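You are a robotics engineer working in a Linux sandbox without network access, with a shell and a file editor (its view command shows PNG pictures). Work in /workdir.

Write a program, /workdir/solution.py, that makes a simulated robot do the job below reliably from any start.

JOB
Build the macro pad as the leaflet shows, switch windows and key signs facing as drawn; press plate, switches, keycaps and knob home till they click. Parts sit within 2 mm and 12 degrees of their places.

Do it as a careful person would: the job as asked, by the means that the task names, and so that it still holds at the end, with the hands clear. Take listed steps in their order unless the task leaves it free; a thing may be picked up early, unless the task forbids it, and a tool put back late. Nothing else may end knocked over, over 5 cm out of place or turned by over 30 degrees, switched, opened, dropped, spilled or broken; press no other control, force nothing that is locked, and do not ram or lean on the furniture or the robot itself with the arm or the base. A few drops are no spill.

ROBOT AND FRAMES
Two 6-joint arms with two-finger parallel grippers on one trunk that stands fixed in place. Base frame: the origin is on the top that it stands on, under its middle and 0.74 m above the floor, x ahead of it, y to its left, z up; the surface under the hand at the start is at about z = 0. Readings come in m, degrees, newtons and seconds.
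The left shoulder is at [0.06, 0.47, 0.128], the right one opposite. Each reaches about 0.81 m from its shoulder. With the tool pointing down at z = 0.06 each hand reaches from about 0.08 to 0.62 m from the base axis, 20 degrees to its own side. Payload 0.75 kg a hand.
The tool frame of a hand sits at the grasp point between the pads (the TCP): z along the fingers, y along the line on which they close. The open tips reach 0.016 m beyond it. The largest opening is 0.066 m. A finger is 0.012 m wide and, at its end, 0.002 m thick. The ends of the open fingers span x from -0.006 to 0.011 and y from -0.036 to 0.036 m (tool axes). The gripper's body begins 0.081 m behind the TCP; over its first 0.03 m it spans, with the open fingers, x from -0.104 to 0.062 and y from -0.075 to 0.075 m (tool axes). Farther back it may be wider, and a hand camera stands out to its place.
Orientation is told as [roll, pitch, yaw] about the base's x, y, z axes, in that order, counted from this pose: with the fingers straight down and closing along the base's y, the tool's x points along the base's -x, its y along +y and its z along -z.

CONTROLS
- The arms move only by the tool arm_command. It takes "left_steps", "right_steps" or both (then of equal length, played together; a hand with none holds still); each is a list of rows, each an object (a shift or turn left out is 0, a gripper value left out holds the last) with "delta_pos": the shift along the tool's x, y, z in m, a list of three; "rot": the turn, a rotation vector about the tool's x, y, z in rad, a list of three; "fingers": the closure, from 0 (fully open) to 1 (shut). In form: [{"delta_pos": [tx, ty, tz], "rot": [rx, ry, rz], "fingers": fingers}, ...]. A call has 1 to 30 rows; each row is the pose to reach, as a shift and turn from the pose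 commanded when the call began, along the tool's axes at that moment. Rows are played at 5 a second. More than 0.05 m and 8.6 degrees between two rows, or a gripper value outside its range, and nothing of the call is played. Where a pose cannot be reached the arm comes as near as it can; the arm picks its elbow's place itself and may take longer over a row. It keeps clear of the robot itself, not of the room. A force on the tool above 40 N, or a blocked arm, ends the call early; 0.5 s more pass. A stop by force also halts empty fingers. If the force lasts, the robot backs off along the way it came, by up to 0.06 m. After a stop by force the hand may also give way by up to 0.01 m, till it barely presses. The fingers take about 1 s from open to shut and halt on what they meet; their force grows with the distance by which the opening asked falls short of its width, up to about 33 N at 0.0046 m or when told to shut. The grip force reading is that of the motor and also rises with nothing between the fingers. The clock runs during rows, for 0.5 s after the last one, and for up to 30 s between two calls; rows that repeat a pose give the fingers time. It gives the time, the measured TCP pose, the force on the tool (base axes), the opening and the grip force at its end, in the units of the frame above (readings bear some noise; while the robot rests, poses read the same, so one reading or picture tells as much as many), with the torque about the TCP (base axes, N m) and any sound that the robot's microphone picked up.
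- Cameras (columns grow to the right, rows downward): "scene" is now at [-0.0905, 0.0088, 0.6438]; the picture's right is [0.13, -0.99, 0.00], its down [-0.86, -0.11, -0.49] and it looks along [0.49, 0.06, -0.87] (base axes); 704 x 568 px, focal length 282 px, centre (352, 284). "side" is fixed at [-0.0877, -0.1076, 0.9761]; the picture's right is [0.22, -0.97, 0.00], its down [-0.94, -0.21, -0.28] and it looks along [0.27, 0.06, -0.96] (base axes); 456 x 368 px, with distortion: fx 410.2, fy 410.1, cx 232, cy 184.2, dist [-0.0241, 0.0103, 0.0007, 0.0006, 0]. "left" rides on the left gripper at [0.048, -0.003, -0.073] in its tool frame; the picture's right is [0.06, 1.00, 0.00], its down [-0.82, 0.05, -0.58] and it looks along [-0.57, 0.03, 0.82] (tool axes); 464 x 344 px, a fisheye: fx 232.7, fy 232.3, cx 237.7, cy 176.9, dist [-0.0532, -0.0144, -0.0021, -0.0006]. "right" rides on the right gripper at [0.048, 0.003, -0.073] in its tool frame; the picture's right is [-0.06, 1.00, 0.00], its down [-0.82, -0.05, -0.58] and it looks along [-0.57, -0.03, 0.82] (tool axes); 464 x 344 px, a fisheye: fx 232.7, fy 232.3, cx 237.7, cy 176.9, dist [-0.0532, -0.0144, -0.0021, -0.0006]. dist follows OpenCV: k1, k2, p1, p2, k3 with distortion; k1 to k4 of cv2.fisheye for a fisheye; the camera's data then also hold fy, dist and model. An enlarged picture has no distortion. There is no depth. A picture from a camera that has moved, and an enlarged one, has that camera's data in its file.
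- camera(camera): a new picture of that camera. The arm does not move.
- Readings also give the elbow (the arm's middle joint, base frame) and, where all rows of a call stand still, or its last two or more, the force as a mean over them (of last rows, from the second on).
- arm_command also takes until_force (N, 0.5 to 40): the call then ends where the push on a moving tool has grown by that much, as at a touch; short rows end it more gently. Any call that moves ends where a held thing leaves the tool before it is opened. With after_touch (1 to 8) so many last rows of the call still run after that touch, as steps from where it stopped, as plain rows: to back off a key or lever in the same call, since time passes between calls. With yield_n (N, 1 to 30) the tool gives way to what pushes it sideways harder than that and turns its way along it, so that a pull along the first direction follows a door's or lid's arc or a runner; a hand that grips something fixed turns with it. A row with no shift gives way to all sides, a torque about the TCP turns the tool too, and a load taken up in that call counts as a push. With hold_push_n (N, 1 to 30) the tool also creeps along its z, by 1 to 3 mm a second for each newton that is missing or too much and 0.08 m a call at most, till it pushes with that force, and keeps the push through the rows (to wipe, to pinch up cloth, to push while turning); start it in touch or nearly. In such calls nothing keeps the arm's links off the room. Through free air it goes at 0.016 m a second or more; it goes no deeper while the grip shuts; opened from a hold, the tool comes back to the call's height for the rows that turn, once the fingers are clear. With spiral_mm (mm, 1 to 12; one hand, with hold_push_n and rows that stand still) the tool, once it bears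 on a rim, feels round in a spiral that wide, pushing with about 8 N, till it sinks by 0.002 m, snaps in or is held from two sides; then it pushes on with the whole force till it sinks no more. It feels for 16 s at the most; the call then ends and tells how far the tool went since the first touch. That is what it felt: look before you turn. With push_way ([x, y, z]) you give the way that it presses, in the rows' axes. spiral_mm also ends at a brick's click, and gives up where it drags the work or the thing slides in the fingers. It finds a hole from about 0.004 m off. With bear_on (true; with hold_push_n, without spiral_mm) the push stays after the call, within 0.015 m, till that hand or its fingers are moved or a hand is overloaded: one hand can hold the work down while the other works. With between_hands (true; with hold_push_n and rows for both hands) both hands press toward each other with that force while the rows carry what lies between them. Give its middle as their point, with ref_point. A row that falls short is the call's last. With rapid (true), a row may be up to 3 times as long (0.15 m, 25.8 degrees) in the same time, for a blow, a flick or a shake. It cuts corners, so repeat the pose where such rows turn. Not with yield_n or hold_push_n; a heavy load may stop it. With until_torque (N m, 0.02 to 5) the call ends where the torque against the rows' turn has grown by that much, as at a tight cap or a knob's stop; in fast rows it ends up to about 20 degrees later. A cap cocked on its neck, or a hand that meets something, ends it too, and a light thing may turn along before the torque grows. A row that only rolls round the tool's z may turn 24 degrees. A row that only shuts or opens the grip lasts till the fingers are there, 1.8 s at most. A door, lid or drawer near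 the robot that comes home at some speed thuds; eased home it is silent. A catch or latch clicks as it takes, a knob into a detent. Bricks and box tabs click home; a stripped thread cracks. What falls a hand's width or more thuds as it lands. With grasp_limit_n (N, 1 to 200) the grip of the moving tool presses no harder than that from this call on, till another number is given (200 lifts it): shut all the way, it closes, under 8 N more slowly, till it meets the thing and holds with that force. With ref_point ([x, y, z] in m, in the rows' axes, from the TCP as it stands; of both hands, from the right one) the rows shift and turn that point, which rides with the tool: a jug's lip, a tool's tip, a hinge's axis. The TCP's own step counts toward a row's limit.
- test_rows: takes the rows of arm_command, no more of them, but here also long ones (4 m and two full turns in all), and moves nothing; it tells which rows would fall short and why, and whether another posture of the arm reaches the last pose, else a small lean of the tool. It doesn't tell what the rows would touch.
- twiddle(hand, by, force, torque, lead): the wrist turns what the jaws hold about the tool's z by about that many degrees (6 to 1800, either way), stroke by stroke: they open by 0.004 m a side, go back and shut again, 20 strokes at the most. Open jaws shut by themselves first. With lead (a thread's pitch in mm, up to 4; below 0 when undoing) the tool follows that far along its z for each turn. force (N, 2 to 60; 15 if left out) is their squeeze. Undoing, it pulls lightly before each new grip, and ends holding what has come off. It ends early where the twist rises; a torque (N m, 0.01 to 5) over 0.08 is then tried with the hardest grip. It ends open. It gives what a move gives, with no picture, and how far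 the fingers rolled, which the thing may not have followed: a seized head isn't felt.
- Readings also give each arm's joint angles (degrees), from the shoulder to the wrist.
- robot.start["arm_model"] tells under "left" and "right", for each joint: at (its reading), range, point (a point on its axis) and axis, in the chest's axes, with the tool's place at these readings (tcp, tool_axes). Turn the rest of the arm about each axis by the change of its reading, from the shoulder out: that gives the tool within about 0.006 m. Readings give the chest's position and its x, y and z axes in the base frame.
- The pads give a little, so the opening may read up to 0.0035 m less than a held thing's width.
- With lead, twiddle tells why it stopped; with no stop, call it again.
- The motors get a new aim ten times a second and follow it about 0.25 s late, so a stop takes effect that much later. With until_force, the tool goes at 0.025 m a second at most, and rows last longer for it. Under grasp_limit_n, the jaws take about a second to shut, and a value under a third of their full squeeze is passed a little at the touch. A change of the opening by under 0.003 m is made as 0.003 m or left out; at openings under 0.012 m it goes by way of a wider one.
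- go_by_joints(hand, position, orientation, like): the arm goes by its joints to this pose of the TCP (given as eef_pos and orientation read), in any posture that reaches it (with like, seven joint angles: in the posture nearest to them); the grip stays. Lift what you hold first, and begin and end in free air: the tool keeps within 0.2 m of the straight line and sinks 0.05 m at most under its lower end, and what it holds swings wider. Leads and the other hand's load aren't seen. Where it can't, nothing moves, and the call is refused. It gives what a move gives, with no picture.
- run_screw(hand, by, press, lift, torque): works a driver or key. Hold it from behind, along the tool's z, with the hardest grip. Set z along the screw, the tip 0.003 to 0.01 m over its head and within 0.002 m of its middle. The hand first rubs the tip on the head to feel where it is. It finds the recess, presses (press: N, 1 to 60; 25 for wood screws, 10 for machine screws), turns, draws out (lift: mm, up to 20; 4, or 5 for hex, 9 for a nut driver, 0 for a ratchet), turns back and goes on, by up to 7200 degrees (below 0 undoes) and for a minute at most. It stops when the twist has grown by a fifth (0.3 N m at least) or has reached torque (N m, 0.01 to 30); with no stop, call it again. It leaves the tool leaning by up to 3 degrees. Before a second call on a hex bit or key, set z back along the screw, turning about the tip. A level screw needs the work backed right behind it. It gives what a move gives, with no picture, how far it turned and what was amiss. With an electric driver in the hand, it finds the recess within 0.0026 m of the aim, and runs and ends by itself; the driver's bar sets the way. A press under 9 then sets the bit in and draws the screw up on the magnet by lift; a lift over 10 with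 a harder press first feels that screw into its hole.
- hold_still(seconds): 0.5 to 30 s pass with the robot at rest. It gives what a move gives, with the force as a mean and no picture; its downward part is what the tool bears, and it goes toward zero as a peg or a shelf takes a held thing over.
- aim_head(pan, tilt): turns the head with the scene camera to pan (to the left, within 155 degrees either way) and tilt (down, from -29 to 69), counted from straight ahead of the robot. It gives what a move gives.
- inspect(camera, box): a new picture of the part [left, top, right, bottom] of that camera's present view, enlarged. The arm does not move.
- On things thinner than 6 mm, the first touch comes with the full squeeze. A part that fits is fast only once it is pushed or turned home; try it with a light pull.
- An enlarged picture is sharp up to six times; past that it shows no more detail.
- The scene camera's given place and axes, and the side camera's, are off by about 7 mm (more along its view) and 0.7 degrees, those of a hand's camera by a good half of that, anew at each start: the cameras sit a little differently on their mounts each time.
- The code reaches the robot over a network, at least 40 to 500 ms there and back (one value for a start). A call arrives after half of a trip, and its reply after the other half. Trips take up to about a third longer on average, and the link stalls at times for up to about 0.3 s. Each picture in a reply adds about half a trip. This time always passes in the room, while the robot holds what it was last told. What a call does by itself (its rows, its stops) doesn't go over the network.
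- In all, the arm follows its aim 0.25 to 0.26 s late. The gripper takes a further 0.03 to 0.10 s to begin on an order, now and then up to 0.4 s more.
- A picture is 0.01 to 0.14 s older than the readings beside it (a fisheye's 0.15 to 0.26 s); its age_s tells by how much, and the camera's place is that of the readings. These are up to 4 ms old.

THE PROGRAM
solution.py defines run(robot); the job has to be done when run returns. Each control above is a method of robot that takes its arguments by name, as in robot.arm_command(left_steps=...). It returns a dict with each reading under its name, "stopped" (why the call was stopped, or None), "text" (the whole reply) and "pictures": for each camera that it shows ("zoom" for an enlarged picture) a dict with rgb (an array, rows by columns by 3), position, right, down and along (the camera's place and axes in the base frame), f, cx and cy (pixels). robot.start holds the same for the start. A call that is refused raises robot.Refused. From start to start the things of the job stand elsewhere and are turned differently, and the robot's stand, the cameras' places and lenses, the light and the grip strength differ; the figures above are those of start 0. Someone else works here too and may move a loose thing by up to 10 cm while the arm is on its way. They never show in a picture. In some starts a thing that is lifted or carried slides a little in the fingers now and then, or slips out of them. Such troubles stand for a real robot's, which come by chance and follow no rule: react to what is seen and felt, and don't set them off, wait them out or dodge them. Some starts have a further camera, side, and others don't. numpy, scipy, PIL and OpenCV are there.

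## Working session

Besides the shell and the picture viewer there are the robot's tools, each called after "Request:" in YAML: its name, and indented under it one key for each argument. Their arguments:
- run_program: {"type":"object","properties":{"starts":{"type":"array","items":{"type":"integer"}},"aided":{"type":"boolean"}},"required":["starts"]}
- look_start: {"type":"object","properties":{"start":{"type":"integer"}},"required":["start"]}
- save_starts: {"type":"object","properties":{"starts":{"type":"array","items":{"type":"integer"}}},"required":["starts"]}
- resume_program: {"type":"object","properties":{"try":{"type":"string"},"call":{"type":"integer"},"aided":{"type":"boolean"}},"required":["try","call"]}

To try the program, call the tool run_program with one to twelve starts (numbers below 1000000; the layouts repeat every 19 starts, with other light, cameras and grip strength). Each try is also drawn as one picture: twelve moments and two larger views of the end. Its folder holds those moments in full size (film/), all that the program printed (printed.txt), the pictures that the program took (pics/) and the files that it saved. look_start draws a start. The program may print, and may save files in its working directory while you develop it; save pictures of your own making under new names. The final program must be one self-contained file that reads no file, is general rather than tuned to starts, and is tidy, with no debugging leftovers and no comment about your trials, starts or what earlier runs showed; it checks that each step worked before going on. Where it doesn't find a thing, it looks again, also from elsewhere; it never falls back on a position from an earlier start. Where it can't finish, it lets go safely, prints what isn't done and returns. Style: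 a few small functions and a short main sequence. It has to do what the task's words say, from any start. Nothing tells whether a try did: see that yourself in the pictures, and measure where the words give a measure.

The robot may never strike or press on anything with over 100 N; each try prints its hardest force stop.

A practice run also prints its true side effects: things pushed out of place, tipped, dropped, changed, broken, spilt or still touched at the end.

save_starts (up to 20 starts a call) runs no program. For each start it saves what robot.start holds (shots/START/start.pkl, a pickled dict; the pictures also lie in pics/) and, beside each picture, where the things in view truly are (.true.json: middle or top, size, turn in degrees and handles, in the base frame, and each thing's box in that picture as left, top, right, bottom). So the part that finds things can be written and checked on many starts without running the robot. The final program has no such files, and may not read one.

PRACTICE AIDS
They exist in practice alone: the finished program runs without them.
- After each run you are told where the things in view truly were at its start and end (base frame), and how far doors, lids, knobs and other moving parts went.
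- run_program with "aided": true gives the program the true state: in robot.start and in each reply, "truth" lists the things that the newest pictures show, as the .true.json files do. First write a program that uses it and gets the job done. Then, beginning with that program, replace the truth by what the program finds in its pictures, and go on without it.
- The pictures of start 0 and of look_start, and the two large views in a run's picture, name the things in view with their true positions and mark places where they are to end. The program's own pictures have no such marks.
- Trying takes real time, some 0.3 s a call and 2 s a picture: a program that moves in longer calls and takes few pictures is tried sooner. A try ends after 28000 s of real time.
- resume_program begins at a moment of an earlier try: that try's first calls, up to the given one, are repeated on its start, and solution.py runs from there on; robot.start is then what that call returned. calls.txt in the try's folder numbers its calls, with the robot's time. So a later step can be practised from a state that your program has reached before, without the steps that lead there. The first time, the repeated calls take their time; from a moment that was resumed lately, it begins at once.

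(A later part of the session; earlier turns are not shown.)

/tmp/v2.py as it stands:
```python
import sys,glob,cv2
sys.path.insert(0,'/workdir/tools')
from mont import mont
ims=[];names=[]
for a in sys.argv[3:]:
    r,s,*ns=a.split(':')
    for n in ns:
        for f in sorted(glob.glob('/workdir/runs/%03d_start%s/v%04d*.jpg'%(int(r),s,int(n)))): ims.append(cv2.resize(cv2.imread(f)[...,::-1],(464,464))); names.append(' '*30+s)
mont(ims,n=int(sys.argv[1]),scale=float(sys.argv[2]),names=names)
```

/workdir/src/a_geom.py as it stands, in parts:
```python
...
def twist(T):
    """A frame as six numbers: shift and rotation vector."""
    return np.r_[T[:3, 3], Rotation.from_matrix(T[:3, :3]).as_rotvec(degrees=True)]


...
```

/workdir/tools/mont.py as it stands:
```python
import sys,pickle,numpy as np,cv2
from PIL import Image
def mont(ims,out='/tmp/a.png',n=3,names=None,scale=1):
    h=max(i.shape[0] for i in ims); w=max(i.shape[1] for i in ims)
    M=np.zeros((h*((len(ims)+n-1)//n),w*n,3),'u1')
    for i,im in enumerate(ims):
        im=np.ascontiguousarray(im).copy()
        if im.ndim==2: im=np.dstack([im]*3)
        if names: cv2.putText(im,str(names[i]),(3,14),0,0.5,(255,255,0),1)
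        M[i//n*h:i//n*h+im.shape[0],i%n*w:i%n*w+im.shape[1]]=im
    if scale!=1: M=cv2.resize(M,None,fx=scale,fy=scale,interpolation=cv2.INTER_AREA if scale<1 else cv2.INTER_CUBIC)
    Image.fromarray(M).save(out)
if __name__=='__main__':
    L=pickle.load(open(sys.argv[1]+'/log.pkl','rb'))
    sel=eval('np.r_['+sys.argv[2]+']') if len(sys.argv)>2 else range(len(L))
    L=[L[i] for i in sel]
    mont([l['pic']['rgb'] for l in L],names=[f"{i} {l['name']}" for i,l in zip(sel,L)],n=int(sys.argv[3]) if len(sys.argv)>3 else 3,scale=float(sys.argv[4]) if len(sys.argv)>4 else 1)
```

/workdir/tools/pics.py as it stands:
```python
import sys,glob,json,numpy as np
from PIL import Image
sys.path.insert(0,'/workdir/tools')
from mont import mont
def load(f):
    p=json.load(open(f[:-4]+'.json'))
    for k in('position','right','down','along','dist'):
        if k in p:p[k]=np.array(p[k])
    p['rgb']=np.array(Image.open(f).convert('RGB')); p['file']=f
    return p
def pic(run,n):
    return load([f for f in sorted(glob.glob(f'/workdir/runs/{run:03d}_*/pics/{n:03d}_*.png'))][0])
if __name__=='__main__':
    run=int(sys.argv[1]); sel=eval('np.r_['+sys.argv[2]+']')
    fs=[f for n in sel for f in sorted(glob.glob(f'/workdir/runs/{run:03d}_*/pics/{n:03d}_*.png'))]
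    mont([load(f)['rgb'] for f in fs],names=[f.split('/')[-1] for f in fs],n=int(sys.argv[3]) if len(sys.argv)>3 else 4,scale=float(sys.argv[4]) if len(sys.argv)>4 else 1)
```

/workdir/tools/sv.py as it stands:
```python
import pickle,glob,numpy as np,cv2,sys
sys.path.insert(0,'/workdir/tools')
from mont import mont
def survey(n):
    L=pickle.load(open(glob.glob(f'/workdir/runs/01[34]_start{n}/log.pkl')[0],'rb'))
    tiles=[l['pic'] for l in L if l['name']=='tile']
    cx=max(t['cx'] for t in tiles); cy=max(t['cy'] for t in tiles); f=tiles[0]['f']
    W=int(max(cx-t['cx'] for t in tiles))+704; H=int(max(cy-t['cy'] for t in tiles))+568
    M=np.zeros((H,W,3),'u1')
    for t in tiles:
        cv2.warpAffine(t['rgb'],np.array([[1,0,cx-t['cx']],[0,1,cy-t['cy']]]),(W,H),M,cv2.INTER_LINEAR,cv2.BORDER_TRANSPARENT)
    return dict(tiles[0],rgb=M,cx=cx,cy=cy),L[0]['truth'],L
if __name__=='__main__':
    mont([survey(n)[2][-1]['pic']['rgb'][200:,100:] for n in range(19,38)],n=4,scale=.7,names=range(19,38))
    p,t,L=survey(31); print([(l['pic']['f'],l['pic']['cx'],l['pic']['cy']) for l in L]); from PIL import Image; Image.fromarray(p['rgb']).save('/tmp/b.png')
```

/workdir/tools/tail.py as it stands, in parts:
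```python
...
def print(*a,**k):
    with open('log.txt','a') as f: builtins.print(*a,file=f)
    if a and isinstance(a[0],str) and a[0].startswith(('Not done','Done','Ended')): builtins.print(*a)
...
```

View /workdir/runs/043_start60/film.png

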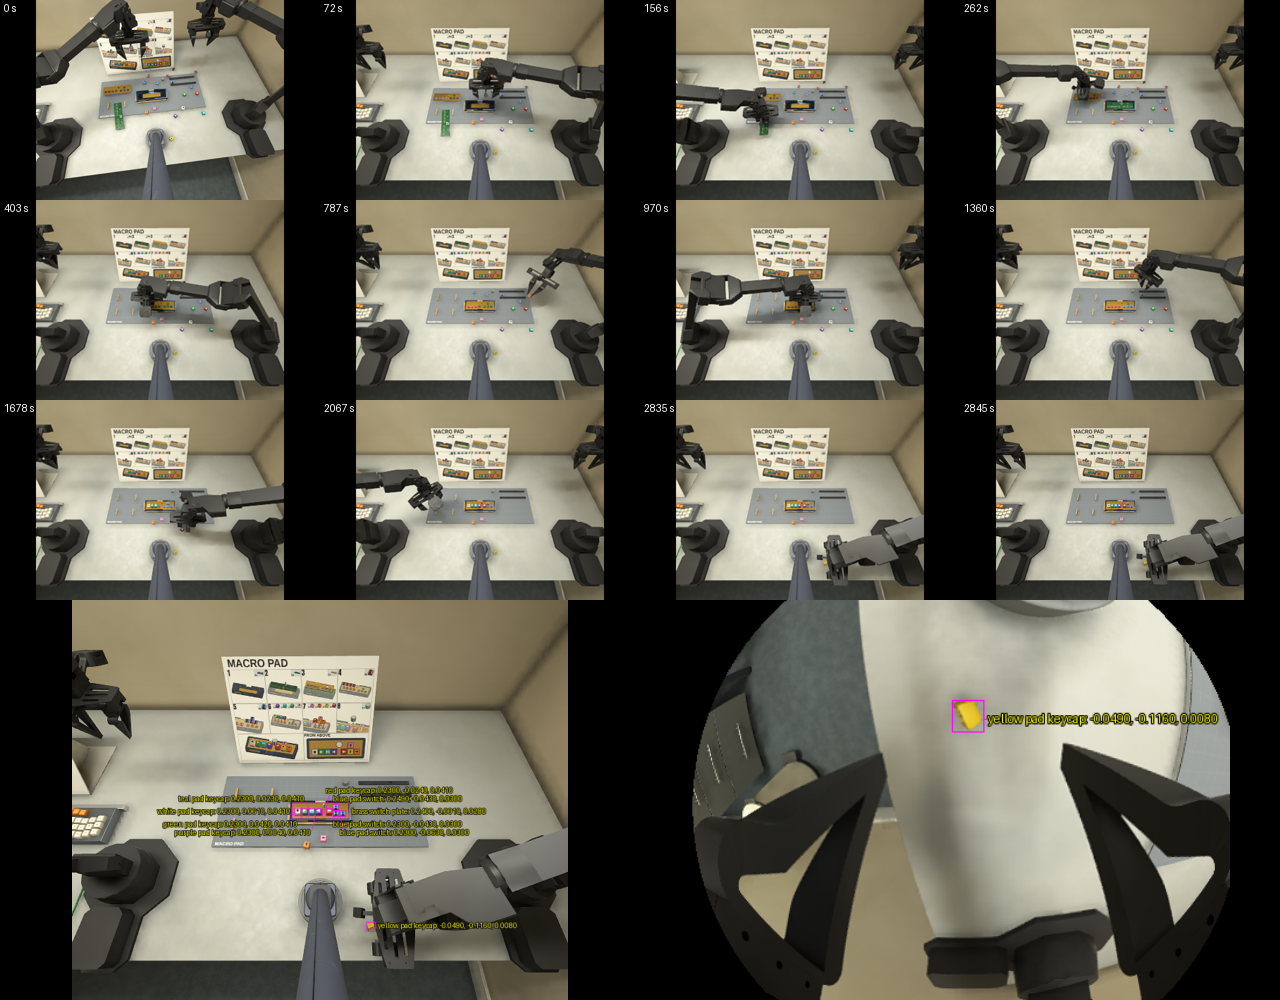

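```bash
cd /workdir; for a in 45:1472 59:970 59:1229 63:1291 55:1185 49:1048 61:1742; do s=${a%:*}; n=${a#*:}; echo "--- $s $n"; grep -B9 -A4 "STOP $n " runs/043_start$s/log.txt | cut -c1-190; done
```

```text
--- 45 1472
      settled 1 [ 0.33 -0.14 -0.08  0.06 -0.09 -0.16]
    1454 blocked tip [ 243.88 -112.73  -29.03] F [-1.1 -1.8  0.1] w 33.7 t 2348 stopped in row 3 (right hand): F; the commanded po
pink cap: something is in the fingers' way
=== step 17 pink cap attempt 1 call 1454
    1461 right scan [ 241. -111.  -28.] pink cap 0.47 [ 242. -110.  -24.] t2;
    1461 grip 125 right  lean 2 in part 0
    1465 again [ 2.73  0.28 -4.31  0.91 -4.07 -0.35] 0.54 t5
    1465 grip 130 right  lean 4 in part 6
      settled 1 [ 0.04 -0.05 -0.06 -0.11  0.06  0.19]
   STOP 1472 go_by_joints stopped (right hand): the force on the tool passed its limit at 43 N (the readings are from after the stop)
pink cap: stopped (right hand): the force on the tool passed its limit at 43 N (the readings are from after the stop); the commanded pose is now the measured one
=== step 17 pink cap attempt 2 call 1472
    1479 right scan [ 243. -112.  -24.] pink cap 0.46 [ 242. -110.  -24.] t2;
    1479 grip 128 right  lean 6 in part 6
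--- 59 970
== checkpoint 939 built 10 cpu 358
=== step 10 white cap attempt 0 call 939
    951 right scan [ 132. -198.  -24.] white cap 0.67 [ 134. -198.  -24.] t2; knob 0.49 [ 135. -196.  -22.] t180;
    951 grip 152 right rough lean 24 in part 26
    955 again [  0.14  -0.35   2.04   0.33  -3.91 179.83] 0.56 t0
    955 grip 89 right  lean 18 in part 18
    962 again [ 0.62 -0.67 -3.02  0.53 -1.63 -1.75] 0.41 t2
    962 grip 150 right rough lean 24 in part 26
      settled 1 [-0.76 -0.09  0.07  0.13 -0.16  0.01]
   STOP 970 go_by_joints stopped (right hand): the force on the tool passed its limit at 40 N (the readings are from after the stop)
white cap: stopped (right hand): the force on the tool passed its limit at 40 N (the readings are from after the stop); the commanded pose is now the measured one
=== step 10 white cap attempt 1 call 970
    979 right scan [ 134. -198.  -24.] white cap 0.70 [ 133. -198.  -23.] t4; knob 0.52 [ 133. -197.  -20.] t90;
    979 grip 153 right rough lean 24 in part 27
--- 59 1229
    1216 reach tip [-4.77 -9.21 10.37] F [ 0.1 -2.   0. ] w 16.5 t 1945 stopped in row 3 (left hand): F; the commanded pos
    part off [ 0.01  0.3   1.96 -0.07 -0.06  0.04]
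    1217 push tip [-5.46 -9.75  9.45] F [ 0.8 -3.2 15.4] w 16.5 t 1948 
    part off [-0.63 -0.22  1.04  0.5  -1.57  0.05]
    1222 pad [0.09 0.07 0.08 0.03] 0.86
    1222 seated [ 0.02  0.23  0.05  1.03 -0.56 -0.76] off 0.4 0.93 clicks 0
      settled 1 [-0.55 -0.08 -0.45 -0.12 -0.34 -0.02]
    1227 touch tip [ -6.54 -10.83  18.28] F [-1.8  4.6 -0.4] w 0.0 t 1960 stopped in row 3 (left hand): F; the commanded pos
    1228 press 14 tip [ -6.48 -10.92  17.34] F [ 0.3 -0.8 15.5] w 0.0 t 1963 
   STOP 1229 arm_command stopped in row 4 (left hand): the force on the tool passed its limit at 40 N (the readings are from after the 
   HEARD 1229 heard: snap
    1229 press 21 tip [ -8.55 -12.53  16.63] F [-1.4  1.9  0. ] w 0.0 t 1964 stopped in row 4 (left hand): the force on the too
== checkpoint 1230 built 14 cpu 431
=== step 14 red cap attempt 0 call 1230
--- 63 1291
    1267 seated [ 0.04  0.13  0.15 -0.2   0.54  0.01] off 0.3 0.79 clicks 1
== checkpoint 1267 built 12 cpu 683
=== step 12 teal cap attempt 0 call 1267
    1277 right scan [ 319. -117.  -24.] teal cap 0.97 [ 319. -118.  -24.] t1;
    1277 grip 61 right  lean 19 in part 18
    1283 again [ 0.16  0.48 -0.44 -0.56  0.37 -0.57] 0.84 t1
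    1283 grip 55 right  lean 19 in part 18
      settled 1 [-0.29  0.03  0.53 -0.12 -0.19 -0.03]
    miss [ 0.48 -0.18 -1.14] [-8.3 -8.9 34.1]
   STOP 1291 arm_command stopped in row 1 (right hand): the force on the tool passed its limit at 40 N (the readings are from after the
    1291 bad grip tip [ 319.9  -117.23  -26.94] F [-0.2 -1.8  2.5] w 21.7 t 2044 stopped in row 1 (right hand): the force on the to
teal cap: the fingers do not close on it
=== step 12 teal cap attempt 1 call 1292
    1299 right scan [ 320. -118.  -24.] teal cap 0.96 [ 318. -117.  -24.] t1;
--- 55 1185
    1171 push tip [42.41 -9.41  8.04] F [ 0.7 -4.7 13. ] w 16.6 t 1700 
    part off [-0.25  0.19  0.13  0.03 -1.25  0.31]
    1176 pad [ 0.07  0.05  0.24 -0.03] 0.81
    1176 seated [-0.09  0.06  0.06 -0.02  0.3   0.04] off 0.2 0.88 clicks 0
      settled 1 [-0.06  0.49  0.14 -0.17 -0.2   0.05]
    1181 touch tip [ 43.34 -10.56  17.76] F [ 0.6 -1.2  2.3] w 0.0 t 1710 stopped in row 3 (left hand): F; the commanded pos
    1182 press 14 tip [ 42.56 -10.94  17.1 ] F [-0.9 -1.7 15.9] w 0.0 t 1713 
    1183 press 21 tip [ 42.44 -12.24  16.25] F [-0.2 -1.1 25.4] w 0.0 t 1715 
    1184 press 28 tip [ 42.33 -12.47  16.16] F [-0.5 -0.7 31.8] w 0.0 t 1718 
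   STOP 1185 arm_command stopped in row 6 (left hand): the force on the tool passed its limit at 44 N (the readings are from after the 
   HEARD 1185 heard: snap
    1185 press 36 tip [ 41.79 -11.15  16.57] F [-0.1  0.4  1.1] w 0.4 t 1720 stopped in row 6 (left hand): the force on the too
== checkpoint 1186 built 16 cpu 491
=== step 16 orange cap attempt 0 call 1186
--- 49 1048
    1028 push tip [-23.95  -9.3    8.03] F [ 1.1  3.5 14.9] w 16.4 t 1532 
    part off [0.49 0.13 0.53 0.57 1.36 0.41]
    1033 pad [-0.04 -0.07  0.14  0.02] 0.71
    1033 seated [ 0.36  0.2   0.21  1.27 -0.42 -0.21] off 0.6 0.78 clicks 0
      settled 4 [ 0.07  0.42  0.87 -0.07 -0.12 -0.  ]
    1044 touch tip [-22.93  -8.07  17.1 ] F [-1.4 -3.2 -1.7] w 0.0 t 1549 stopped in row 5 (right hand): F; the commanded po
    1045 press 14 tip [-22.77  -8.1   16.95] F [ 1.6  3.1 15.8] w 0.0 t 1551 
    1046 press 21 tip [-22.7   -6.22  15.72] F [ 1.3  3.2 24.8] w 0.0 t 1554 
    1047 press 28 tip [-22.18  -6.45  15.77] F [ 0.5  3.  33.1] w 0.0 t 1557 
   STOP 1048 arm_command stopped in row 6 (right hand): the force on the tool passed its limit at 41 N (the readings are from after the
    1048 press 36 tip [-22.13  -7.86  16.01] F [-1.5 -2.2 -0.4] w 0.0 t 1558 stopped in row 6 (right hand): the force on the to
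teal cap: it has not clicked
=== step 12 teal cap attempt 1 call 1049
    1059 pad [-0.13  0.34 -0.23  0.11] 0.74
--- 61 1742
    1716 seated [ 0.22 -0.36 -0.27 -0.84 -0.62 -0.56] off 0.6 0.84 clicks 0
teal cap: it is too far off for this hand to press
=== step 12 teal cap attempt 1 call 1716
    1726 pad [-0.11  0.96 -0.25 -0.3 ] 0.81
    1726 seated [ 0.32 -0.17  0.29 -0.14 -1.15 -0.  ] off 0.6 0.91 clicks 0
      settled 5 [-0.16 -0.26 -0.82  0.12 -0.04 -0.12]
    1739 touch tip [-24.78  -8.75  18.05] F [-1.6  0.6 -0.1] w 0.0 t 2981 stopped in row 3 (left hand): F; the commanded pos
    1740 press 14 tip [-25.34  -9.08  17.74] F [ 2.6 -3.7 16.5] w 0.0 t 2983 
    1741 press 21 tip [-29.29  -9.53  18.89] F [-2.9  6.4 22.3] w 0.0 t 2986 
   STOP 1742 arm_command stopped in row 5 (left hand): the force on the tool passed its limit at 41 N (the readings are from after the 
    1742 press 28 tip [-30.39  -8.11  18.65] F [0.8 0.3 0.5] w 0.0 t 2988 stopped in row 5 (left hand): the force on the too
    1743 press 36 tip [-31.07  -8.48  17.8 ] F [-1.2  0.9  4.1] w 0.0 t 2992 stopped in row 18 (left hand): F; the commanded po
teal cap: it has not clicked
=== step 12 teal cap attempt 2 call 1744
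```

```bash
cd /workdir; sed -n '/=== step 12 teal cap attempt 0/,/checkpoint/p' runs/043_start45/log.txt | cut -c1-160 | tail -24; cat > /tmp/f4.py <<'EOF'
exec(open('/workdir/tools/dev.py').read())
N=pickle.load(open('/workdir/runs/043_start45/notes.pkl','rb'))
for n in (1154,1163,1167,1171,1172,1173):
    if n in N: print(n,N[n]['hand'],twist(N[n]['tip']))
import re
F=[]
for f in glob.glob('/workdir/runs/043_*/log.txt'):
    L=open(f).read().split('\n')
    for i,l in enumerate(L):
        m=re.match(r'    miss \[(.*)\] \[(.*)\]',l)
        if m: F.append([*map(float,m[1].split()),*map(float,m[2].split())])
F=np.array(F); print(len(F)); print(np.percentile(F[:,5],[0,5,25,50,75,90,95,98,100])); print(F[F[:,5]>9]); print(np.percentile(F[:,2],[0,5,25,50,75,95,100]))
EOF
python3 /tmp/f4.py
```

```text
    part off [-0.17  0.14  4.78  0.1   0.48  0.35]
    1148 spiral tip [-23.96  -9.29   8.47] F [4.2 9.4 9.8] w 16.7 t 1867  the right tool went since the first touch: [-0.0003, -0.0003, -0.0002]
    part off [-0.02  0.03  0.49  0.88  1.98 -0.91]
    1149 push tip [-23.77  -9.47   8.42] F [ 4.1  9.6 12.5] w 16.7 t 1870 
    part off [ 0.16 -0.14  0.44  0.96  2.61  0.02]
    1154 pad [-0.34  0.11  0.15 -0.05] 0.81
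    1154 seated [ 0.48 -0.26 -0.09  0.86 -1.79 -0.14] off 0.7 0.90 clicks 0
teal cap: it is too far off for this hand to press
=== step 12 teal cap attempt 1 call 1154
    1163 pad [-1.01 -0.35  0.18  0.18] 0.74
    1163 seated [ 0.24  0.08  0.26 -0.31  0.26  0.51] off 0.5 0.84 clicks 0
teal cap: it is too far off for this hand to press
=== step 12 teal cap attempt 2 call 1163
    1167 pad [-0.3  -0.23 -0.13  0.11] 0.75
    1167 seated [ 0.22  0.1   0.53 -0.4   0.45  0.62] off 0.7 0.86 clicks 0
teal cap: it is too far off for this hand to press
=== step 12 teal cap attempt 3 call 1167
    1171 pad [-0.44  0.37 -0.2  -0.05] 0.79
    1171 seated [ 0.33 -0.03  0.1   0.48  0.73 -0.36] off 0.6 0.85 clicks 0
      settled 1 [ 0.31 -0.32 -0.13 -0.07  0.06  0.12]
    1176 touch tip [-24.12  -9.61  17.63] F [-1.2  1.2 -0.2] w 0.0 t 1911 stopped in row 3 (left hand): F; the commanded pos
   HEARD 1177 heard: snap
    1177 press 14 tip [-24.52  -8.95  16.16] F [ 2.6 -4.4 15.8] w 0.0 t 1914 
== checkpoint 1178 built 13 cpu 409
1154 right [ -20.57  -10.46   32.79   -0.16 -172.06   -1.01]
1163 left [-24.29  -8.91  39.9  165.92  69.21   0.03]
1167 left [ -24.47   -9.03   41.5  -166.25  -69.     -0.09]
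1171 left [ -23.5   -10.16   41.39 -166.33   68.8    -0.18]
318
[-2.2  -1.11  0.6   1.5   2.    2.5   3.11  5.22 34.1 ]
[[-0.71 -1.83 -1.36  2.4  -2.5   9.5 ]
 [-1.16 -0.47 -2.21 -4.1   1.   11.4 ]
 [ 0.48 -0.18 -1.14 -8.3  -8.9  34.1 ]]
[-2.21 -0.52 -0.19  0.09  0.48  1.69  6.23]
```

```bash
cd /workdir; sed -n '/=== step 5 red switch attempt 0/,/checkpoint/p' runs/043_start59/log.txt | cut -c1-200 | grep -v "  pad \|part off" | head -70; grep -h unsettled runs/043_*/log.txt
```

```text
=== step 5 red switch attempt 0 call 359
    371 right scan [177. 134. -12.] blue switch 0.59 [196. 146. -20.] t32; red switch 0.44 [180. 141. -13.] t123;
    371 grip 203 right  lean 39 in part 84
    378 again [-1.73  5.29  5.16 -0.66  0.61 -0.77] 0.32 t123
    378 grip 375 right rough lean 24 in part 119
    385 again [ 0.18 -0.42 -0.96 -0.76  0.02 -0.71] 0.59 t124
    385 grip 365 right rough lean 12 in part 127
    393 again [-0.26 -0.29 -1.19  0.44 -0.53  0.31] 0.45 t124
    393 grip 375 right rough lean 0 in part 124
      settled 2 [ 0.37 -0.3  -0.94  0.2   0.06 -0.06]
    399 blocked tip [181.75 138.96 -14.44] F [-2.6 -2.1  0. ] w 31.4 t 661 stopped in row 4 (right hand): F; the commanded po
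red switch: something is in the fingers' way
=== step 5 red switch attempt 1 call 399
    408 right scan [180. 139. -22.] blue switch 0.68 [195. 147. -20.] t32; red switch 0.67 [179. 140. -22.] t123;
    408 grip 367 right rough lean 12 in part 126
    416 again [-0.59 -0.47 -0.49 -0.79 -0.33  0.63] 0.45 t124
    416 grip 375 right rough lean 24 in part 122
      settled 6 [-0.24 -0.35 -2.77  0.45 -0.08 -0.04]
    430 blocked tip [182.73 145.64 -11.93] F [-3.2 -4.2 -0.5] w 32.1 t 710 stopped in row 4 (right hand): F; the commanded po
red switch: something is in the fingers' way
=== step 5 red switch attempt 2 call 430
    439 right scan [180. 139. -22.] blue switch 0.59 [194. 146. -20.] t30; red switch 0.50 [179. 139. -22.] t121;
    439 grip 370 right rough lean 0 in part 121
    447 again [ 0.49  0.08 -0.19 -2.62 -0.23  0.7 ] 0.62 t123
    447 grip 373 right rough lean 0 in part 123
      settled 1 [-0.68  0.41 -0.02 -0.09 -0.05  0.16]
    451 blocked tip [180.86 138.5  -14.44] F [-2.5 -1.8 -0.8] w 32.1 t 748 stopped in row 4 (right hand): F; the commanded po
red switch: something is in the fingers' way
=== step 5 red switch attempt 3 call 451
    460 right scan [179. 140. -22.] red switch 0.61 [179. 140. -22.] t123; blue switch 0.57 [194. 147. -20.] t35;
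    460 grip 365 right rough lean 12 in part 126
    468 again [-0.58 -0.31 -0.39 -0.39 -0.7   0.86] 0.41 t124
    468 grip 370 right rough lean 24 in part 128
      settled 4 [-0.37  0.16 -1.77 -0.   -0.03  0.02]
    478 blocked tip [181.11 142.96 -11.38] F [-4.8 -3.2 -0.1] w 32.1 t 793 stopped in row 4 (right hand): F; the commanded po
red switch: something is in the fingers' way
=== step 5 red switch attempt 4 call 478
    487 right scan [179. 139. -22.] red switch 0.61 [178. 140. -22.] t123; blue switch 0.58 [194. 146. -20.] t35;
    487 grip 384 right rough lean 12 in part 120
    495 again [-0.37 -0.14 -0.12 -0.3  -0.32  0.86] 0.58 t124
    495 grip 377 right rough lean 24 in part 127
    499 again [-0.33 -0.18 -0.32  0.19  0.39 -0.45] 0.35 t123
    499 grip 376 right rough lean 24 in part 127
      unsettled right [-2.86 -0.72 -4.07 -0.32 -0.55  0.12] [36.35 39.29 72.1  22.46 83.13 47.73] [36.01 39.01 71.93 22.16 83.06 47.71] [36.49 37.97 72.3  22.47 82.68 47.27]
red switch: the hand does not get there
=== step 5 red switch attempt 5 call 519
    528 right scan [179. 139. -22.] blue switch 0.63 [193. 148. -20.] t29; red switch 0.47 [177. 139. -22.] t120;
    528 grip 375 right rough lean 24 in part 117
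    536 again [ 0.44 -0.7  -0.12 -3.06 -0.15  0.48] 0.39 t123
    536 grip 375 right rough lean 12 in part 120
    544 again [-0.45  0.16 -0.6  -0.26 -0.31  0.47] 0.59 t123
    544 grip 376 right rough lean 24 in part 119
    552 again [ 0.6  -0.72  0.32  0.44  0.41 -0.61] 0.41 t123
    552 grip 377 right rough lean 12 in part 120
    560 again [-0.71  0.22 -0.98 -0.46 -0.46  0.6 ] 0.57 t123
      settled 1 [-0.36 -0.44 -0.59  0.1  -0.05  0.04]
    564 blocked tip [177.72 139.93 -13.86] F [-2.9 -3.   0.5] w 32.1 t 919 stopped in row 4 (right hand): F; the commanded po
red switch: something is in the fingers' way
=== step 5 red switch attempt 6 call 564
    569 right scan [178. 139. -22.] blue switch 0.70 [192. 147. -20.] t31; red switch 0.64 [177. 139. -22.] t122;
    569 grip 380 right rough lean 24 in part 118
    577 again [ 0.62 -0.77 -0.03 -1.48  0.06  0.03] 0.38 t123
    577 grip 383 right rough lean 24 in part 119
      settled 1 [ 0.18  0.55  0.34 -0.21 -0.08 -0.1 ]
    miss [-0.93  1.15  0.26] [ 0.9 -0.6  0.1]
    583 set down [ 60.23  80.18  -9.53 -72.17  13.09 -17.69] tilt 73
    591 landed tip [60.99 83.49 -9.67] F [-0.4  1.7  0.6] w 14.6 t 966 stopped in row 4 (right hand): F; the commanded po
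    miss [ 0.64  1.75 -1.55]
    605 left scan [61. 81. -9.] red switch 0.72 [ 61.  88. -12.] t122;
    605 grip 206 right  lean 38 in part 84
      unsettled right [-2.99 -1.92 -3.55  0.13 -0.31 -0.53] [ 52.38  40.47  74.83  35.91  40.5  -59.68] [ 52.2   40.18  74.56  35.92  40.79 -60.13] [ 52.07  39.78  73.89  36.28  40.35 -60.01]
      unsettled right [ 3.46  0.88 -3.38 -0.23  0.38 -0.11] [ 53.08  40.52  73.97  29.87  41.57 125.88] [ 53.06  40.13  73.88  29.89  41.57 125.91] [ 53.23  39.8   73.28  30.23  41.29 125.71]
      unsettled right [ 2.47  1.17 -3.67 -0.09  0.65  0.02] [ 66.96  50.46  42.5    8.72  72.83 155.38] [ 66.86  50.26  42.22   8.91  72.69 155.3 ] [ 66.77  49.77  41.55   9.    72.62 155.58]
      unsettled right [-2.86 -0.72 -4.07 -0.32 -0.55  0.12] [36.35 39.29 72.1  22.46 83.13 47.73] [36.01 39.01 71.93 22.16 83.06 47.71] [36.49 37.97 72.3  22.47 82.68 47.27]
      unsettled left [-2.21 -1.52 -3.37  0.15 -0.32  0.11] [-59.61  45.8   61.66  22.74  49.44 -47.71] [-59.75  45.52  61.51  22.84  49.57 -47.64] [-59.49  45.13  60.66  22.53  49.66 -47.45]
      unsettled left [ 1.83 -1.97 -3.61  0.48  0.62 -0.14] [ -54.71   44.59   55.95    0.02   81.64 -147.88] [ -54.67   44.33   55.73    0.04   81.33 -147.98] [ -54.87   43.88   54.82    0.2    81.52 -148.05]
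```

```bash
cd /workdir; python3 - <<'EOF'
import glob,re
for f in sorted(glob.glob('runs/043_*/log.txt')):
    L=open(f).read().split('\n'); steps={}; cur=None
    for l in L:
        if l.startswith('=== step'): cur=(int(l.split()[2]),l.split('attempt')[0].split(None,3)[3].strip()); s=steps.setdefault(cur,[0,0,0,0]); s[0]+=1
        elif cur and ' scan ' in l: steps[cur][1]+=1
        elif cur and 'set down' in l: steps[cur][2]+=1
        elif cur and l.startswith('survey'): steps[cur][3]+=1
    print(f.split('/')[1],[(k,v) for k,v in steps.items() if v[0]>2 or v[1]>5])
EOF
for a in 61:10 63:18 49:11; do s=${a%:*}; n=${a#*:}; echo "--- $s $n"; sed -n "/=== step $n .* attempt 0/,/checkpoint/p" runs/043_start$s/log.txt | grep "survey\|scan.*;\|again\|===\|: " | cut -c1-250 | head -32; done
```

```text
043_start45 [((8, 'blue switch'), [4, 8, 3, 0]), ((12, 'teal cap'), [4, 1, 0, 0]), ((17, 'pink cap'), [3, 4, 1, 0])]
043_start46 [((18, 'knob'), [1, 12, 0, 1])]
043_start49 [((11, 'green cap'), [4, 14, 3, 1]), ((18, 'knob'), [2, 16, 0, 2])]
043_start51 [((5, 'red switch'), [1, 24, 0, 1])]
043_start55 [((5, 'red switch'), [1, 9, 0, 1])]
043_start56 [((18, 'knob'), [5, 8, 0, 1])]
043_start57 [((4, 'red switch'), [2, 13, 5, 2])]
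043_start59 [((5, 'red switch'), [7, 9, 2, 0])]
043_start60 [((15, 'yellow cap'), [12, 53, 1, 2])]
043_start61 [((5, 'red switch'), [2, 8, 2, 1]), ((6, 'blue switch'), [3, 3, 0, 0]), ((8, 'blue switch'), [2, 7, 5, 0]), ((10, 'white cap'), [2, 65, 2, 1]), ((12, 'teal cap'), [3, 4, 1, 1]), ((14, 'red cap'), [3, 1, 0, 0])]
043_start63 [((10, 'white cap'), [1, 60, 1, 1]), ((12, 'teal cap'), [3, 2, 0, 0])]
043_start69 []
--- 61 10
=== step 10 white cap attempt 0 call 1088
survey red cap 0.85 [338. -91.]; green cap 0.83 [219. -48.]; orange cap 0.81 [ 33. -58.]; teal cap 0.80 [276.   2.]; yellow cap 0.77 [  72. -160.]; purple cap 0.75 [237.   2.]; knob 0.57 [ 232. -127.]; knob 0.45 [199. 222.]; pink cap 0.44 [   2. -124
    1107 right scan [ 232. -127.  -20.] knob 0.57 [ 229. -131.  -20.] t90;
    1121 left scan [   2. -124.  -24.] pink cap 0.70 [   3. -125.  -24.] t179;
    1127 left scan [ 12. 113. -12.] knob 0.56 [ 13. 112. -12.] t0; knob 0.35 [-27.  82. -10.] t90;
    1134 left scan [-274.  -98.  -10.] knob 0.42 [-279.  -93.  -10.] t90; knob 0.36 [-225.  -93.  -10.] t90;
    1139 left scan [-241. -100.  -10.] knob 0.35 [-279.  -97.  -10.] t90;
    1152 right scan [ 278. -100.  -10.] knob 0.41 [287. -93. -10.] t90;
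    1188 left scan [-289.  -77.   -9.] knob 0.41 [-287.  -90.  -10.] t90;
    1221 left scan [  -1. -116.  -20.] pink cap 0.80 [   2. -124.  -24.] t180;
    1243 left scan [  0. -70. -14.] orange cap 0.81 [ 33. -59. -14.] t2;
    1271 left scan [ 70. -70. -14.] orange cap 0.75 [ 34. -59. -14.] t1;
    1288 left scan [   0. -140.  -24.] knob 0.43 [   3. -125.  -20.] t90;
    1294 left scan [  0. 140. -24.] knob 0.57 [ 15. 111. -12.] t0;
    1329 left scan [  70. -140.  -24.] yellow cap 0.79 [  72. -160.  -24.] t1;
    1402 right scan [210.   0. -14.] purple cap 0.75 [236.  -2. -14.] t2;
    1409 left scan [-210.  -70.  -14.] knob 0.37 [-217.  -94.  -10.] t90;
    1415 left scan [-210.   70.  -14.] knob 0.33 [-245.   56.   -4.] t90;
    1437 right scan [210. -70. -14.] green cap 0.82 [217. -52. -14.] t1;
    1479 right scan [ 210. -140.  -24.] white cap 0.48 [ 231. -132.  -24.] t179;
    1485 again [   0.95   15.11   -1.11  -12.6     6.46 -162.63] 0.16 t169
white cap: it is not where it was seen
=== step 10 white cap attempt 1 call 1485
    1492 right scan [ 231. -132.  -24.] knob 0.57 [ 231. -130.  -20.] t90;
    1497 right scan [ 231. -132.  -24.] white cap 0.68 [ 229. -132.  -24.] t179;
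    1503 again [-0.56  1.67 -3.01 -0.75 -1.88  0.08] 0.32 t179
    1518 landed tip [39.7  82.11 -9.07] F [1.3 0.4 0.1] w 16.8 t 2671 stopped in row 4 (right hand): F; the commanded po
    1530 left scan [ 40.  80. -11.] knob 0.48 [ 14. 112. -12.] t0; white cap 0.45 [ 40.  81. -11.] t106;
    1538 again [  0.65  -1.31  -0.88  -0.62  -2.48 -91.65] 0.42 t108
    1553 landed tip [ 37.31  81.63 -13.42] F [ 0.4 -0.3  0.7] w 16.7 t 2726 stopped in row 4 (left hand): F; the commanded pos
    1563 left scan [ 39.  81. -11.] white cap 0.81 [ 40.  79. -14.] t2; knob 0.54 [ 15. 112. -12.] t0;
    1571 again [-0.32 -0.61  1.5  -0.35  0.24  0.02] 0.71 t2
--- 63 18
=== step 18 knob attempt 0 call 1672
    1683 right scan [158. 151. -20.] knob 0.50 [158. 151. -20.] t90;
    1691 again [-0.12 -0.12 -0.69  0.    0.    0.  ] 0.52 t90
    1710 landed tip [ -3.69  79.   -10.6 ] F [3.  3.1 0. ] w 16.5 t 2593 stopped in row 4 (right hand): F; the commanded po
    1723 left scan [-2. 80. -8.] knob 0.56 [-10.  77. -10.] t90;
    1733 again [  1.98  -0.22  13.16 180.     0.     0.  ] 0.48 t90
    1743 again [   4.72   -1.19   14.75 -127.28   -0.    127.28] 0.33 t90
    1750 again [  16.82    0.53    8.73  127.28    0.   -127.28] 0.55 t90
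    1757 again [1.28 0.07 0.18 0.   0.   0.  ] 0.51 t90
    1774 landed tip [  2.4   80.48 -13.76] F [ 3.1 -3.6  1.4] w 16.5 t 2688 stopped in row 4 (left hand): F; the commanded pos
    1785 left scan [  0.  80. -11.] knob 0.45 [ -1.  81. -12.] t0;
    1789 again [ 0.22 -0.16 -0.12  0.    0.    0.  ] 0.40 t0
    1825 reach tip [ 9.06 10.63 10.41] F [-0.3  1.7 -0.8] w 16.5 t 2744 stopped in row 4 (left hand): F; the commanded pos
    1838 touch tip [ 9.64 12.39 19.  ] F [-0.5  0.   0.9] w 0.0 t 2758 stopped in row 3 (left hand): F; the commanded pos
   HEARD 1840 heard: snap
--- 49 11
=== step 11 green cap attempt 0 call 711
    722 left scan [  67. -182.  -24.] green cap 0.88 [  68. -183.  -24.] t3;
    726 again [ 0.05 -0.18 -0.92 -1.82  0.54  0.19] 0.87 t1
   STOP 738 go_by_joints stopped (left hand): the held thing left the tool
green cap: stopped (left hand): the held thing left the tool; the commanded pose is now the measured one
=== step 11 green cap attempt 1 call 738
    748 left scan [ 26. -36.  -8.] green cap 0.47 [ 53. -48. -14.] t177;
    758 again [ 2.48 -0.71 -1.58 -3.27  0.52 -0.33] 0.25 t180
green cap: it is not where it was seen
=== step 11 green cap attempt 2 call 758
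    784 left scan [ 53. -48. -14.] orange cap 0.79 [ 59. -76. -14.] t1; knob 0.34 [ 52. -47. -10.] t90;
    787 left scan [ 53. -48. -14.] orange cap 0.73 [ 60. -76. -14.] t3; knob 0.35 [ 52. -44.  -4.] t90;
survey red cap 0.86 [257. -48.]; yellow cap 0.82 [-70. -92.]; orange cap 0.82 [ 59. -76.]; teal cap 0.78 [314.   9.]; purple cap 0.54 [ -44. -125.]; knob 0.50 [258.  95.]; knob 0.45 [203. 234.]; knob 0.43 [ 134. -139.]; knob 0.41 [ 51. -49.]; knob 0.
    807 right scan [258.  95.  -6.] knob 0.35 [259. 100.  -4.] t90;
    813 right scan [203. 234. -20.] knob 0.38 [206. 249. -20.] t90;
    820 right scan [ 134. -139.  -20.] pink cap 0.47 [ 130. -139.  -24.] t1;
    829 left scan [ 51. -49. -10.] orange cap 0.81 [ 61. -77. -14.] t1; green cap 0.45 [ 52. -48. -14.] t177;
    835 again [ 0.31  0.45  0.04  1.89  1.38 -0.44] 0.32 t180
    852 landed tip [-39.    80.05 -12.04] F [-0.4  1.1 -1. ] w 16.8 t 1299 stopped in row 4 (left hand): F; the commanded pos
    862 left scan [-40.  80. -11.] green cap 0.52 [-39.  76. -11.] t105;
    869 again [-2.44  0.82  2.13  1.94  1.46 89.78] 0.35 t107
    891 blocked tip [-40.09  78.12 -12.29] F [ 4.8 -4.4  1.1] w 26.1 t 1345 stopped in row 3 (left hand): F; the commanded pos
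green cap: something is in the fingers' way
=== step 11 green cap attempt 3 call 891
    899 left scan [-40.  79. -11.] green cap 0.58 [-39.  77. -11.] t108;
    907 again [ 0.35 -0.61 -0.32 -0.9   0.1  -1.31] 0.40 t107
    922 landed tip [-34.11  81.07 -14.1 ] F [ 2.8 -3.7  0.6] w 16.8 t 1397 stopped in row 4 (left hand): F; the commanded pos
    933 left scan [-38.  80. -10.] green cap 0.90 [-42.  81. -14.] t1;
    941 again [ 0.97 -0.69  0.18  0.28 -0.6   0.07] 0.74 t1
    984 reach tip [-43.25  -9.22   6.06] F [0.4 0.7 2.9] w 16.8 t 1471 stopped in row 3 (left hand): F; the commanded pos
   HEARD 985 heard: snap
```

```bash
cd /workdir; for a in 63:10 51:5 56:18 57:4; do s=${a%:*}; n=${a#*:}; echo "--- $s $n"; sed -n "/=== step $n .* attempt 0/,/checkpoint/p" runs/043_start$s/log.txt | grep "survey\|scan.*\(cap\|switch\).*;\|again\|===\|: \|set down" | cut -c1-250 | head -32; done; python3 /tmp/v2.py 6 0.57 43:61:1107:1479:1485:1492:1497:1503 43:49:748:758:784:829:835:869
```

```text
--- 63 10
=== step 10 white cap attempt 0 call 727
survey red cap 0.87 [319. -22.]; yellow cap 0.83 [-70. -81.]; teal cap 0.83 [ 320. -117.]; orange cap 0.82 [115. -37.]; green cap 0.82 [162. -50.]; purple cap 0.76 [ 52. -78.]; knob 0.54 [ 240. -176.]; pink cap 0.50 [-22. -53.]; knob 0.42 [152. 149.]
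    756 left scan [-22. -53. -14.] pink cap 0.60 [-22. -53. -14.] t1;
    797 right scan [278. -99. -10.] teal cap 0.85 [ 319. -117.  -24.] t2; knob 0.35 [283. -93. -10.] t90;
    865 left scan [ -83. -111.  -13.] yellow cap 0.79 [-69. -80. -14.] t1;
    883 left scan [  0. -70. -14.] pink cap 0.59 [-22. -52. -14.] t2;
    899 left scan [-70. -70. -14.] yellow cap 0.81 [-69. -80. -14.] t1;
    911 left scan [ 70. -70. -14.] purple cap 0.66 [ 52. -77. -14.] t1;
    939 left scan [140.   0. -14.] orange cap 0.82 [116. -37. -14.] t2;
    980 left scan [140. -70. -14.] orange cap 0.76 [116. -37. -14.] t1; green cap 0.61 [163. -50. -14.] t1;
    1118 right scan [ 210. -140.  -24.] white cap 0.68 [ 240. -174.  -23.] t3;
    1128 again [-1.44  0.41 -0.96 -3.26 -3.12 -0.37] 0.60 t4
    1136 again [ 0.29  0.28 -0.06  2.12 -1.12  0.91] 0.48 t2
    1144 again [ 1.12 -0.22 -6.76 -2.74 -2.65 -1.26] 0.50 t6
    1154 again [ 0.52 -0.33  3.31  4.47  5.54  0.09] 0.66 t2
    1160 set down [ 80.    80.   -19.46   0.     0.     0.  ] tilt 0
    1168 landed tip [ 79.7   80.72 -14.43] F [-1.9 -0.9  0.3] w 22.0 t 1885 stopped in row 4 (right hand): F; the commanded po
    1181 left scan [ 80.  80. -14.] white cap 0.77 [ 79.  81. -13.] t3; knob 0.33 [119.  93.  -6.] t0;
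    1185 again [ 0.16 -0.77  1.32 -2.84 -1.29  0.08] 0.76 t1
    1209 reach tip [-59.08  -7.52  12.27] F [-0.5  0.9  2.4] w 16.5 t 1936 stopped in row 4 (left hand): F; the commanded pos
   STOP 1210 arm_command stopped in row 10 (left hand): it sank and bears again, or is held from two sides
   HEARD 1210 heard: snap
    1210 spiral tip [-61.34  -9.75   8.45] F [-0.9  2.   3.4] w 16.5 t 1942 stopped in row 10 (left hand): it sank and bears a the left tool went since the first touch: [-0.0005, 0.0006, -0.0018]
--- 51 5
=== step 5 red switch attempt 0 call 311
survey red cap 0.88 [329. -39.]; orange cap 0.84 [217. -40.]; teal cap 0.84 [ 344. -144.]; green cap 0.83 [216.  -2.]; yellow cap 0.81 [ 72. -92.]; blue switch 0.78 [ 6. 88.]; purple cap 0.76 [-117.  -94.]; blue switch 0.72 [102.  59.]; blue switch 0
    332 left scan [  65. -149.  -24.] pink cap 0.63 [  64. -148.  -24.] t2;
    338 left scan [ 18. -65. -14.] white cap 0.75 [ 18. -64. -14.] t1;
    354 right scan [257.  50.  -5.] blue switch 0.70 [259.  34. -10.] t3; knob 0.37 [260.  95.  -6.] t90;
    366 right scan [178.  87. -10.] red switch 0.34 [180.  89.  -7.] t25; white cap 0.33 [217. 110.  -6.] t64;
    464 left scan [-138.   61.   -5.] red switch 0.35 [-139.   55.   -5.] t77;
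    473 right scan [ 90. -98. -10.] yellow cap 0.81 [ 72. -93. -14.] t1;
    492 right scan [149.  81. -10.] blue switch 0.58 [155.  32. -12.] t127; red switch 0.46 [180.  89. -10.] t22; knob 0.42 [105.  60. -10.] t90;
    500 again [ 0.4   1.3   0.46  0.58 -0.48 -0.15] 0.52 t23
   HEARD 520 heard: snap
    520 reach tip [-4.09 -9.62 -0.47] F [ 0.  -1.  -1.9] w 14.4 t 882 stopped in row 4 (right hand): F; the commanded po
--- 56 18
=== step 18 knob attempt 0 call 1305
survey knob 0.45 [167. 240.]; knob 0.39 [ 53. 134.]; knob 0.38 [ 52. 143.]; knob 0.35 [-146.  -48.]; knob 0.34 [277. -99.]; knob 0.33 [-242. -100.]; knob 0.32 [-275.  -98.]; knob 0.31 [  94. -287.]; knob 0.31 [-141.   41.]; knob 0.30 [281.  95.];
    1347 again [  0.07  -0.73 -10.21   0.     0.     0.  ] 0.54 t0
    1353 blocked tip [ 50.37 139.24 -27.71] F [-0.5  1.8 -1.5] w 26.0 t 1948 stopped in row 4 (left hand): F; the commanded pos
knob: something is in the fingers' way
=== step 18 knob attempt 1 call 1353
    1368 again [-2.74 -2.89  0.28  0.    0.    0.  ] 0.35 t0
    1376 blocked tip [ 46.59 136.02 -11.03] F [ 1.3 -0.4 -0.4] w 26.0 t 1980 stopped in row 3 (left hand): F; the commanded pos
knob: something is in the fingers' way
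=== step 18 knob attempt 2 call 1376
    1394 again [ 4.32 -5.73 -0.13  0.    0.    0.  ] 0.23 t0
knob: it is not where it was seen
=== step 18 knob attempt 3 call 1394
    1413 again [10.32 -1.96  1.08  0.    0.    0.  ] 0.28 t0
knob: it is not where it was seen
=== step 18 knob attempt 4 call 1413
    1429 again [ 1.06  0.92 -9.23  0.    0.    0.  ] 0.44 t0
    1435 again [-2.17 -3.25  6.33  0.    0.    0.  ] 0.32 t0
    1460 reach tip [ 7.21  7.39 15.21] F [-0.9  2.4 -1.1] w 16.3 t 2102 stopped in row 4 (left hand): F; the commanded pos
    1477 touch tip [10.04 11.89 19.36] F [-0.8  0.8 -0.1] w 0.0 t 2122 stopped in row 5 (left hand): F; the commanded pos
   HEARD 1479 heard: snap
--- 57 4
=== step 4 red switch attempt 0 call 254
    266 left scan [-81. 147. -20.] red switch 0.82 [-80. 149. -22.] t121; knob 0.36 [-82. 137. -10.] t90;
    274 again [-0.39  0.61 -0.98 -0.34  2.51  0.47] 0.88 t123
    282 again [-0.91  0.08 -1.39  0.19  0.17 90.85] 0.40 t123
    290 set down [-18.64  79.99 -11.78   0.16  73.    -0.22] tilt 73
    297 landed tip [-15.51  80.54 -13.89] F [ 0.4 -1.4  1.3] w 14.3 t 461 stopped in row 4 (left hand): F; the commanded pos
    308 left scan [-18.  80. -11.] red switch 0.85 [-16.  81. -12.] t72;
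    319 again [ 0.7  -2.25  0.35  0.2   2.75 -0.13] 0.53 t75
    329 set down [-20.   80.  -11.4  -0.   -0.  180. ] tilt 0
    336 landed tip [-22.36  79.92 -13.56] F [0.5 2.8 2.1] w 14.3 t 522 stopped in row 4 (right hand): F; the commanded po
    349 left scan [-20.  80. -10.] red switch 0.68 [-22.  81. -10.] t2;
    353 again [ 0.45 -0.48  2.03  2.27  0.3  -0.48] 0.97 t0
    361 set down [-20.   80.  -11.4   0.    0.  -45. ] tilt 0
    368 landed tip [-17.55  79.76 -11.53] F [ 2.  -2.4  0.8] w 14.0 t 571 stopped in row 4 (left hand): F; the commanded pos
    379 left scan [-20.  80. -10.] red switch 0.65 [-22.  78. -11.] t34;
    386 again [ 0.91  0.42  2.33 -2.41  1.14 -0.87] 0.57 t31
   STOP 397 go_by_joints stopped (left hand): the held thing left the tool
red switch: stopped (left hand): the held thing left the tool; the commanded pose is now the measured one
=== step 4 red switch attempt 1 call 397
survey orange cap 0.85 [186. -10.]; red cap 0.85 [331. -41.]; green cap 0.84 [ 126. -166.]; teal cap 0.80 [331.  -4.]; purple cap 0.78 [ 231. -134.]; blue switch 0.68 [ 88. 123.]; yellow cap 0.68 [  25. -122.]; red switch 0.67 [-32.  71.]; white cap 
    438 left scan [-32.  71. -11.] red switch 0.92 [-32.  71. -11.] t122;
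    445 again [ 0.31 -0.15 -0.13  1.24 -0.68  0.57] 0.85 t123
    453 set down [-39.31  79.33 -11.8   29.37  12.19  43.95] tilt 31
    461 landed tip [-37.58  77.42 -12.08] F [-0.2 -1.4 -0.1] w 14.3 t 771 stopped in row 4 (left hand): F; the commanded pos
    472 left scan [-39.  79. -11.] blue switch 0.44 [-33.  73. -11.] t143;
    475 left scan [-39.  79. -11.] blue switch 0.44 [-33.  73. -10.] t155;
survey orange cap 0.85 [186. -10.]; red cap 0.85 [331. -41.]; green cap 0.85 [ 126. -166.]; teal cap 0.80 [331.  -4.]; purple cap 0.78 [ 231. -134.]; yellow cap 0.68 [  25. -122.]; blue switch 0.68 [ 88. 123.]; red switch 0.67 [-32.  73.]; white cap 
    494 left scan [-32.  73. -12.] red switch 0.94 [-32.  72. -11.] t122;
    501 again [-0.04  0.53  0.07  1.5   0.82 -0.04] 0.46 t124
    509 set down [-19.7   79.7  -11.78  29.37  12.17  43.9 ] tilt 31
    516 landed tip [-16.6   77.68 -12.48] F [ 3.5 -2.  -0.3] w 14.3 t 883 stopped in row 4 (left hand): F; the commanded pos
    527 left scan [-19.  79. -11.] red switch 0.83 [-21.  81. -11.] t36;
```

View /tmp/a.png

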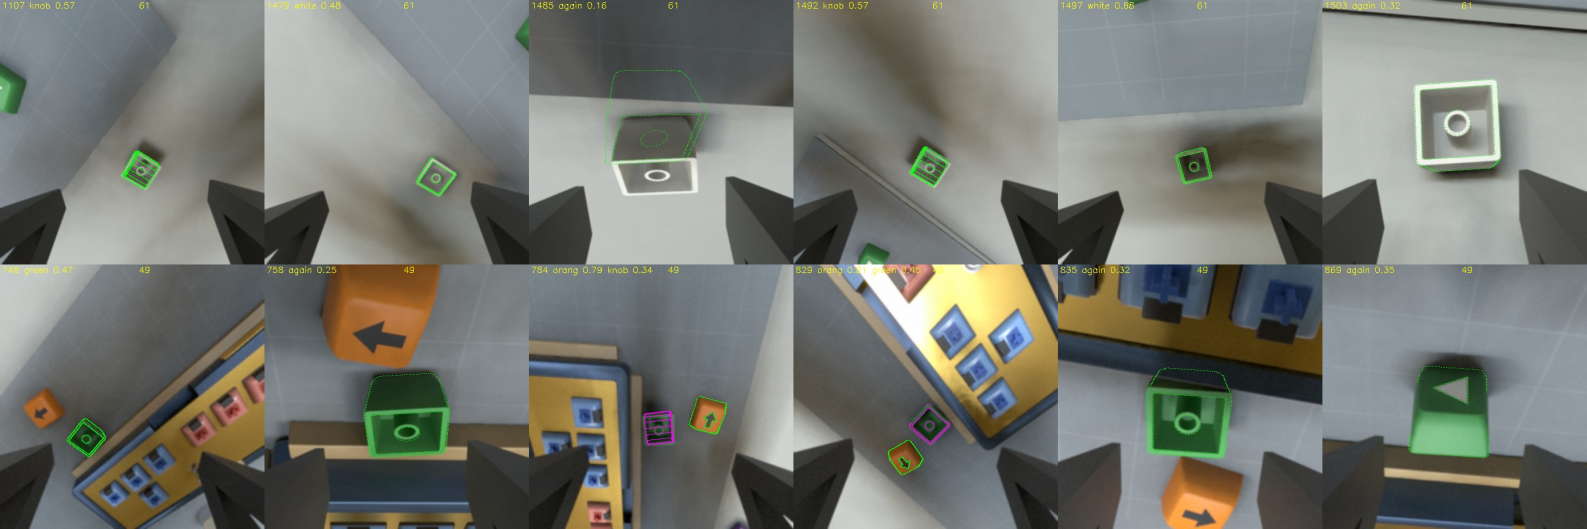

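```bash
cd /workdir; sed -n "/=== step 18 .* attempt 0/,/checkpoint/p" runs/043_start56/log.txt | grep "scan\|grip\|held\|set" | cut -c1-150; grep -n "240. -176\|scan \[ 24" runs/043_start63/log.txt | cut -c1-120; python3 /tmp/v2.py 6 0.57 43:56:1329:1335:1336:1337:1338:1339:1340:1341:1342:1343:1347:1360:1361:1362:1368:1394:1413:1429:1435
```

```text
    1311 right scan [167. 241. -20.] knob 0.36 [148. 229. -20.] t90;
    1314 right scan [167. 241. -20.] knob 0.34 [148. 229. -20.] t90;
    1332 right scan [167. 240. -20.] knob 0.33 [147. 230. -20.] t90;
    1341 left scan [ 53. 134. -12.] knob 0.60 [ 52. 140. -12.] t0;
    1341 grip 14 left  lean 6 in part 6
    1347 grip 9 left  lean 6 in part 6
      settled 2 [ 0.07 -0.11  1.22  0.11  0.09  0.48]
    1361 left scan [ 53. 139. -18.] knob 0.70 [ 51. 140. -12.] t0;
    1361 grip 18 left  lean 6 in part 6
    1368 grip 9 left  lean 6 in part 6
      settled 3 [ 0.43 -0.59 -0.03  0.25 -0.16 -0.21]
    1385 left scan [ 48. 137. -12.] knob 0.66 [ 51. 141. -12.] t0;
    1385 grip 18 right  lean 6 in part 6
    1403 left scan [ 51. 141. -12.] knob 0.71 [ 50. 140. -12.] t0;
    1403 grip 18 right  lean 6 in part 6
    1422 left scan [ 50. 140. -12.] knob 0.73 [ 51. 139. -12.] t0;
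    1422 grip 23 left  lean 12 in part 12
    1429 grip 44 left  lean 6 in part 6
    1435 grip 15 left  lean 6 in part 6
      settled 2 [-0.44  0.19 -1.87 -0.08 -0.07  0.03]
    1447 held [ 1.4   3.17 -9.63  0.71  0.18 -0.95] 0.63 w 16.3
    1453 held [ 0.12  0.27 -0.68  0.46 -0.1  -3.59] 0.58 w 16.3
      settled 2 [-0.2   0.16 -0.61  0.17 -0.02  0.06]
      settled 4 [ 0.24 -0.32 -0.16  0.25 -0.07  0.05]
260:survey red cap 0.87 [319. -22.]; yellow cap 0.83 [-70. -81.]; teal cap 0.83 [ 320. -117.]; orange cap 0.82 [115. -37
261:    747 right scan [ 240. -176.  -20.] knob 0.47 [ 242. -176.  -20.] t90;
```

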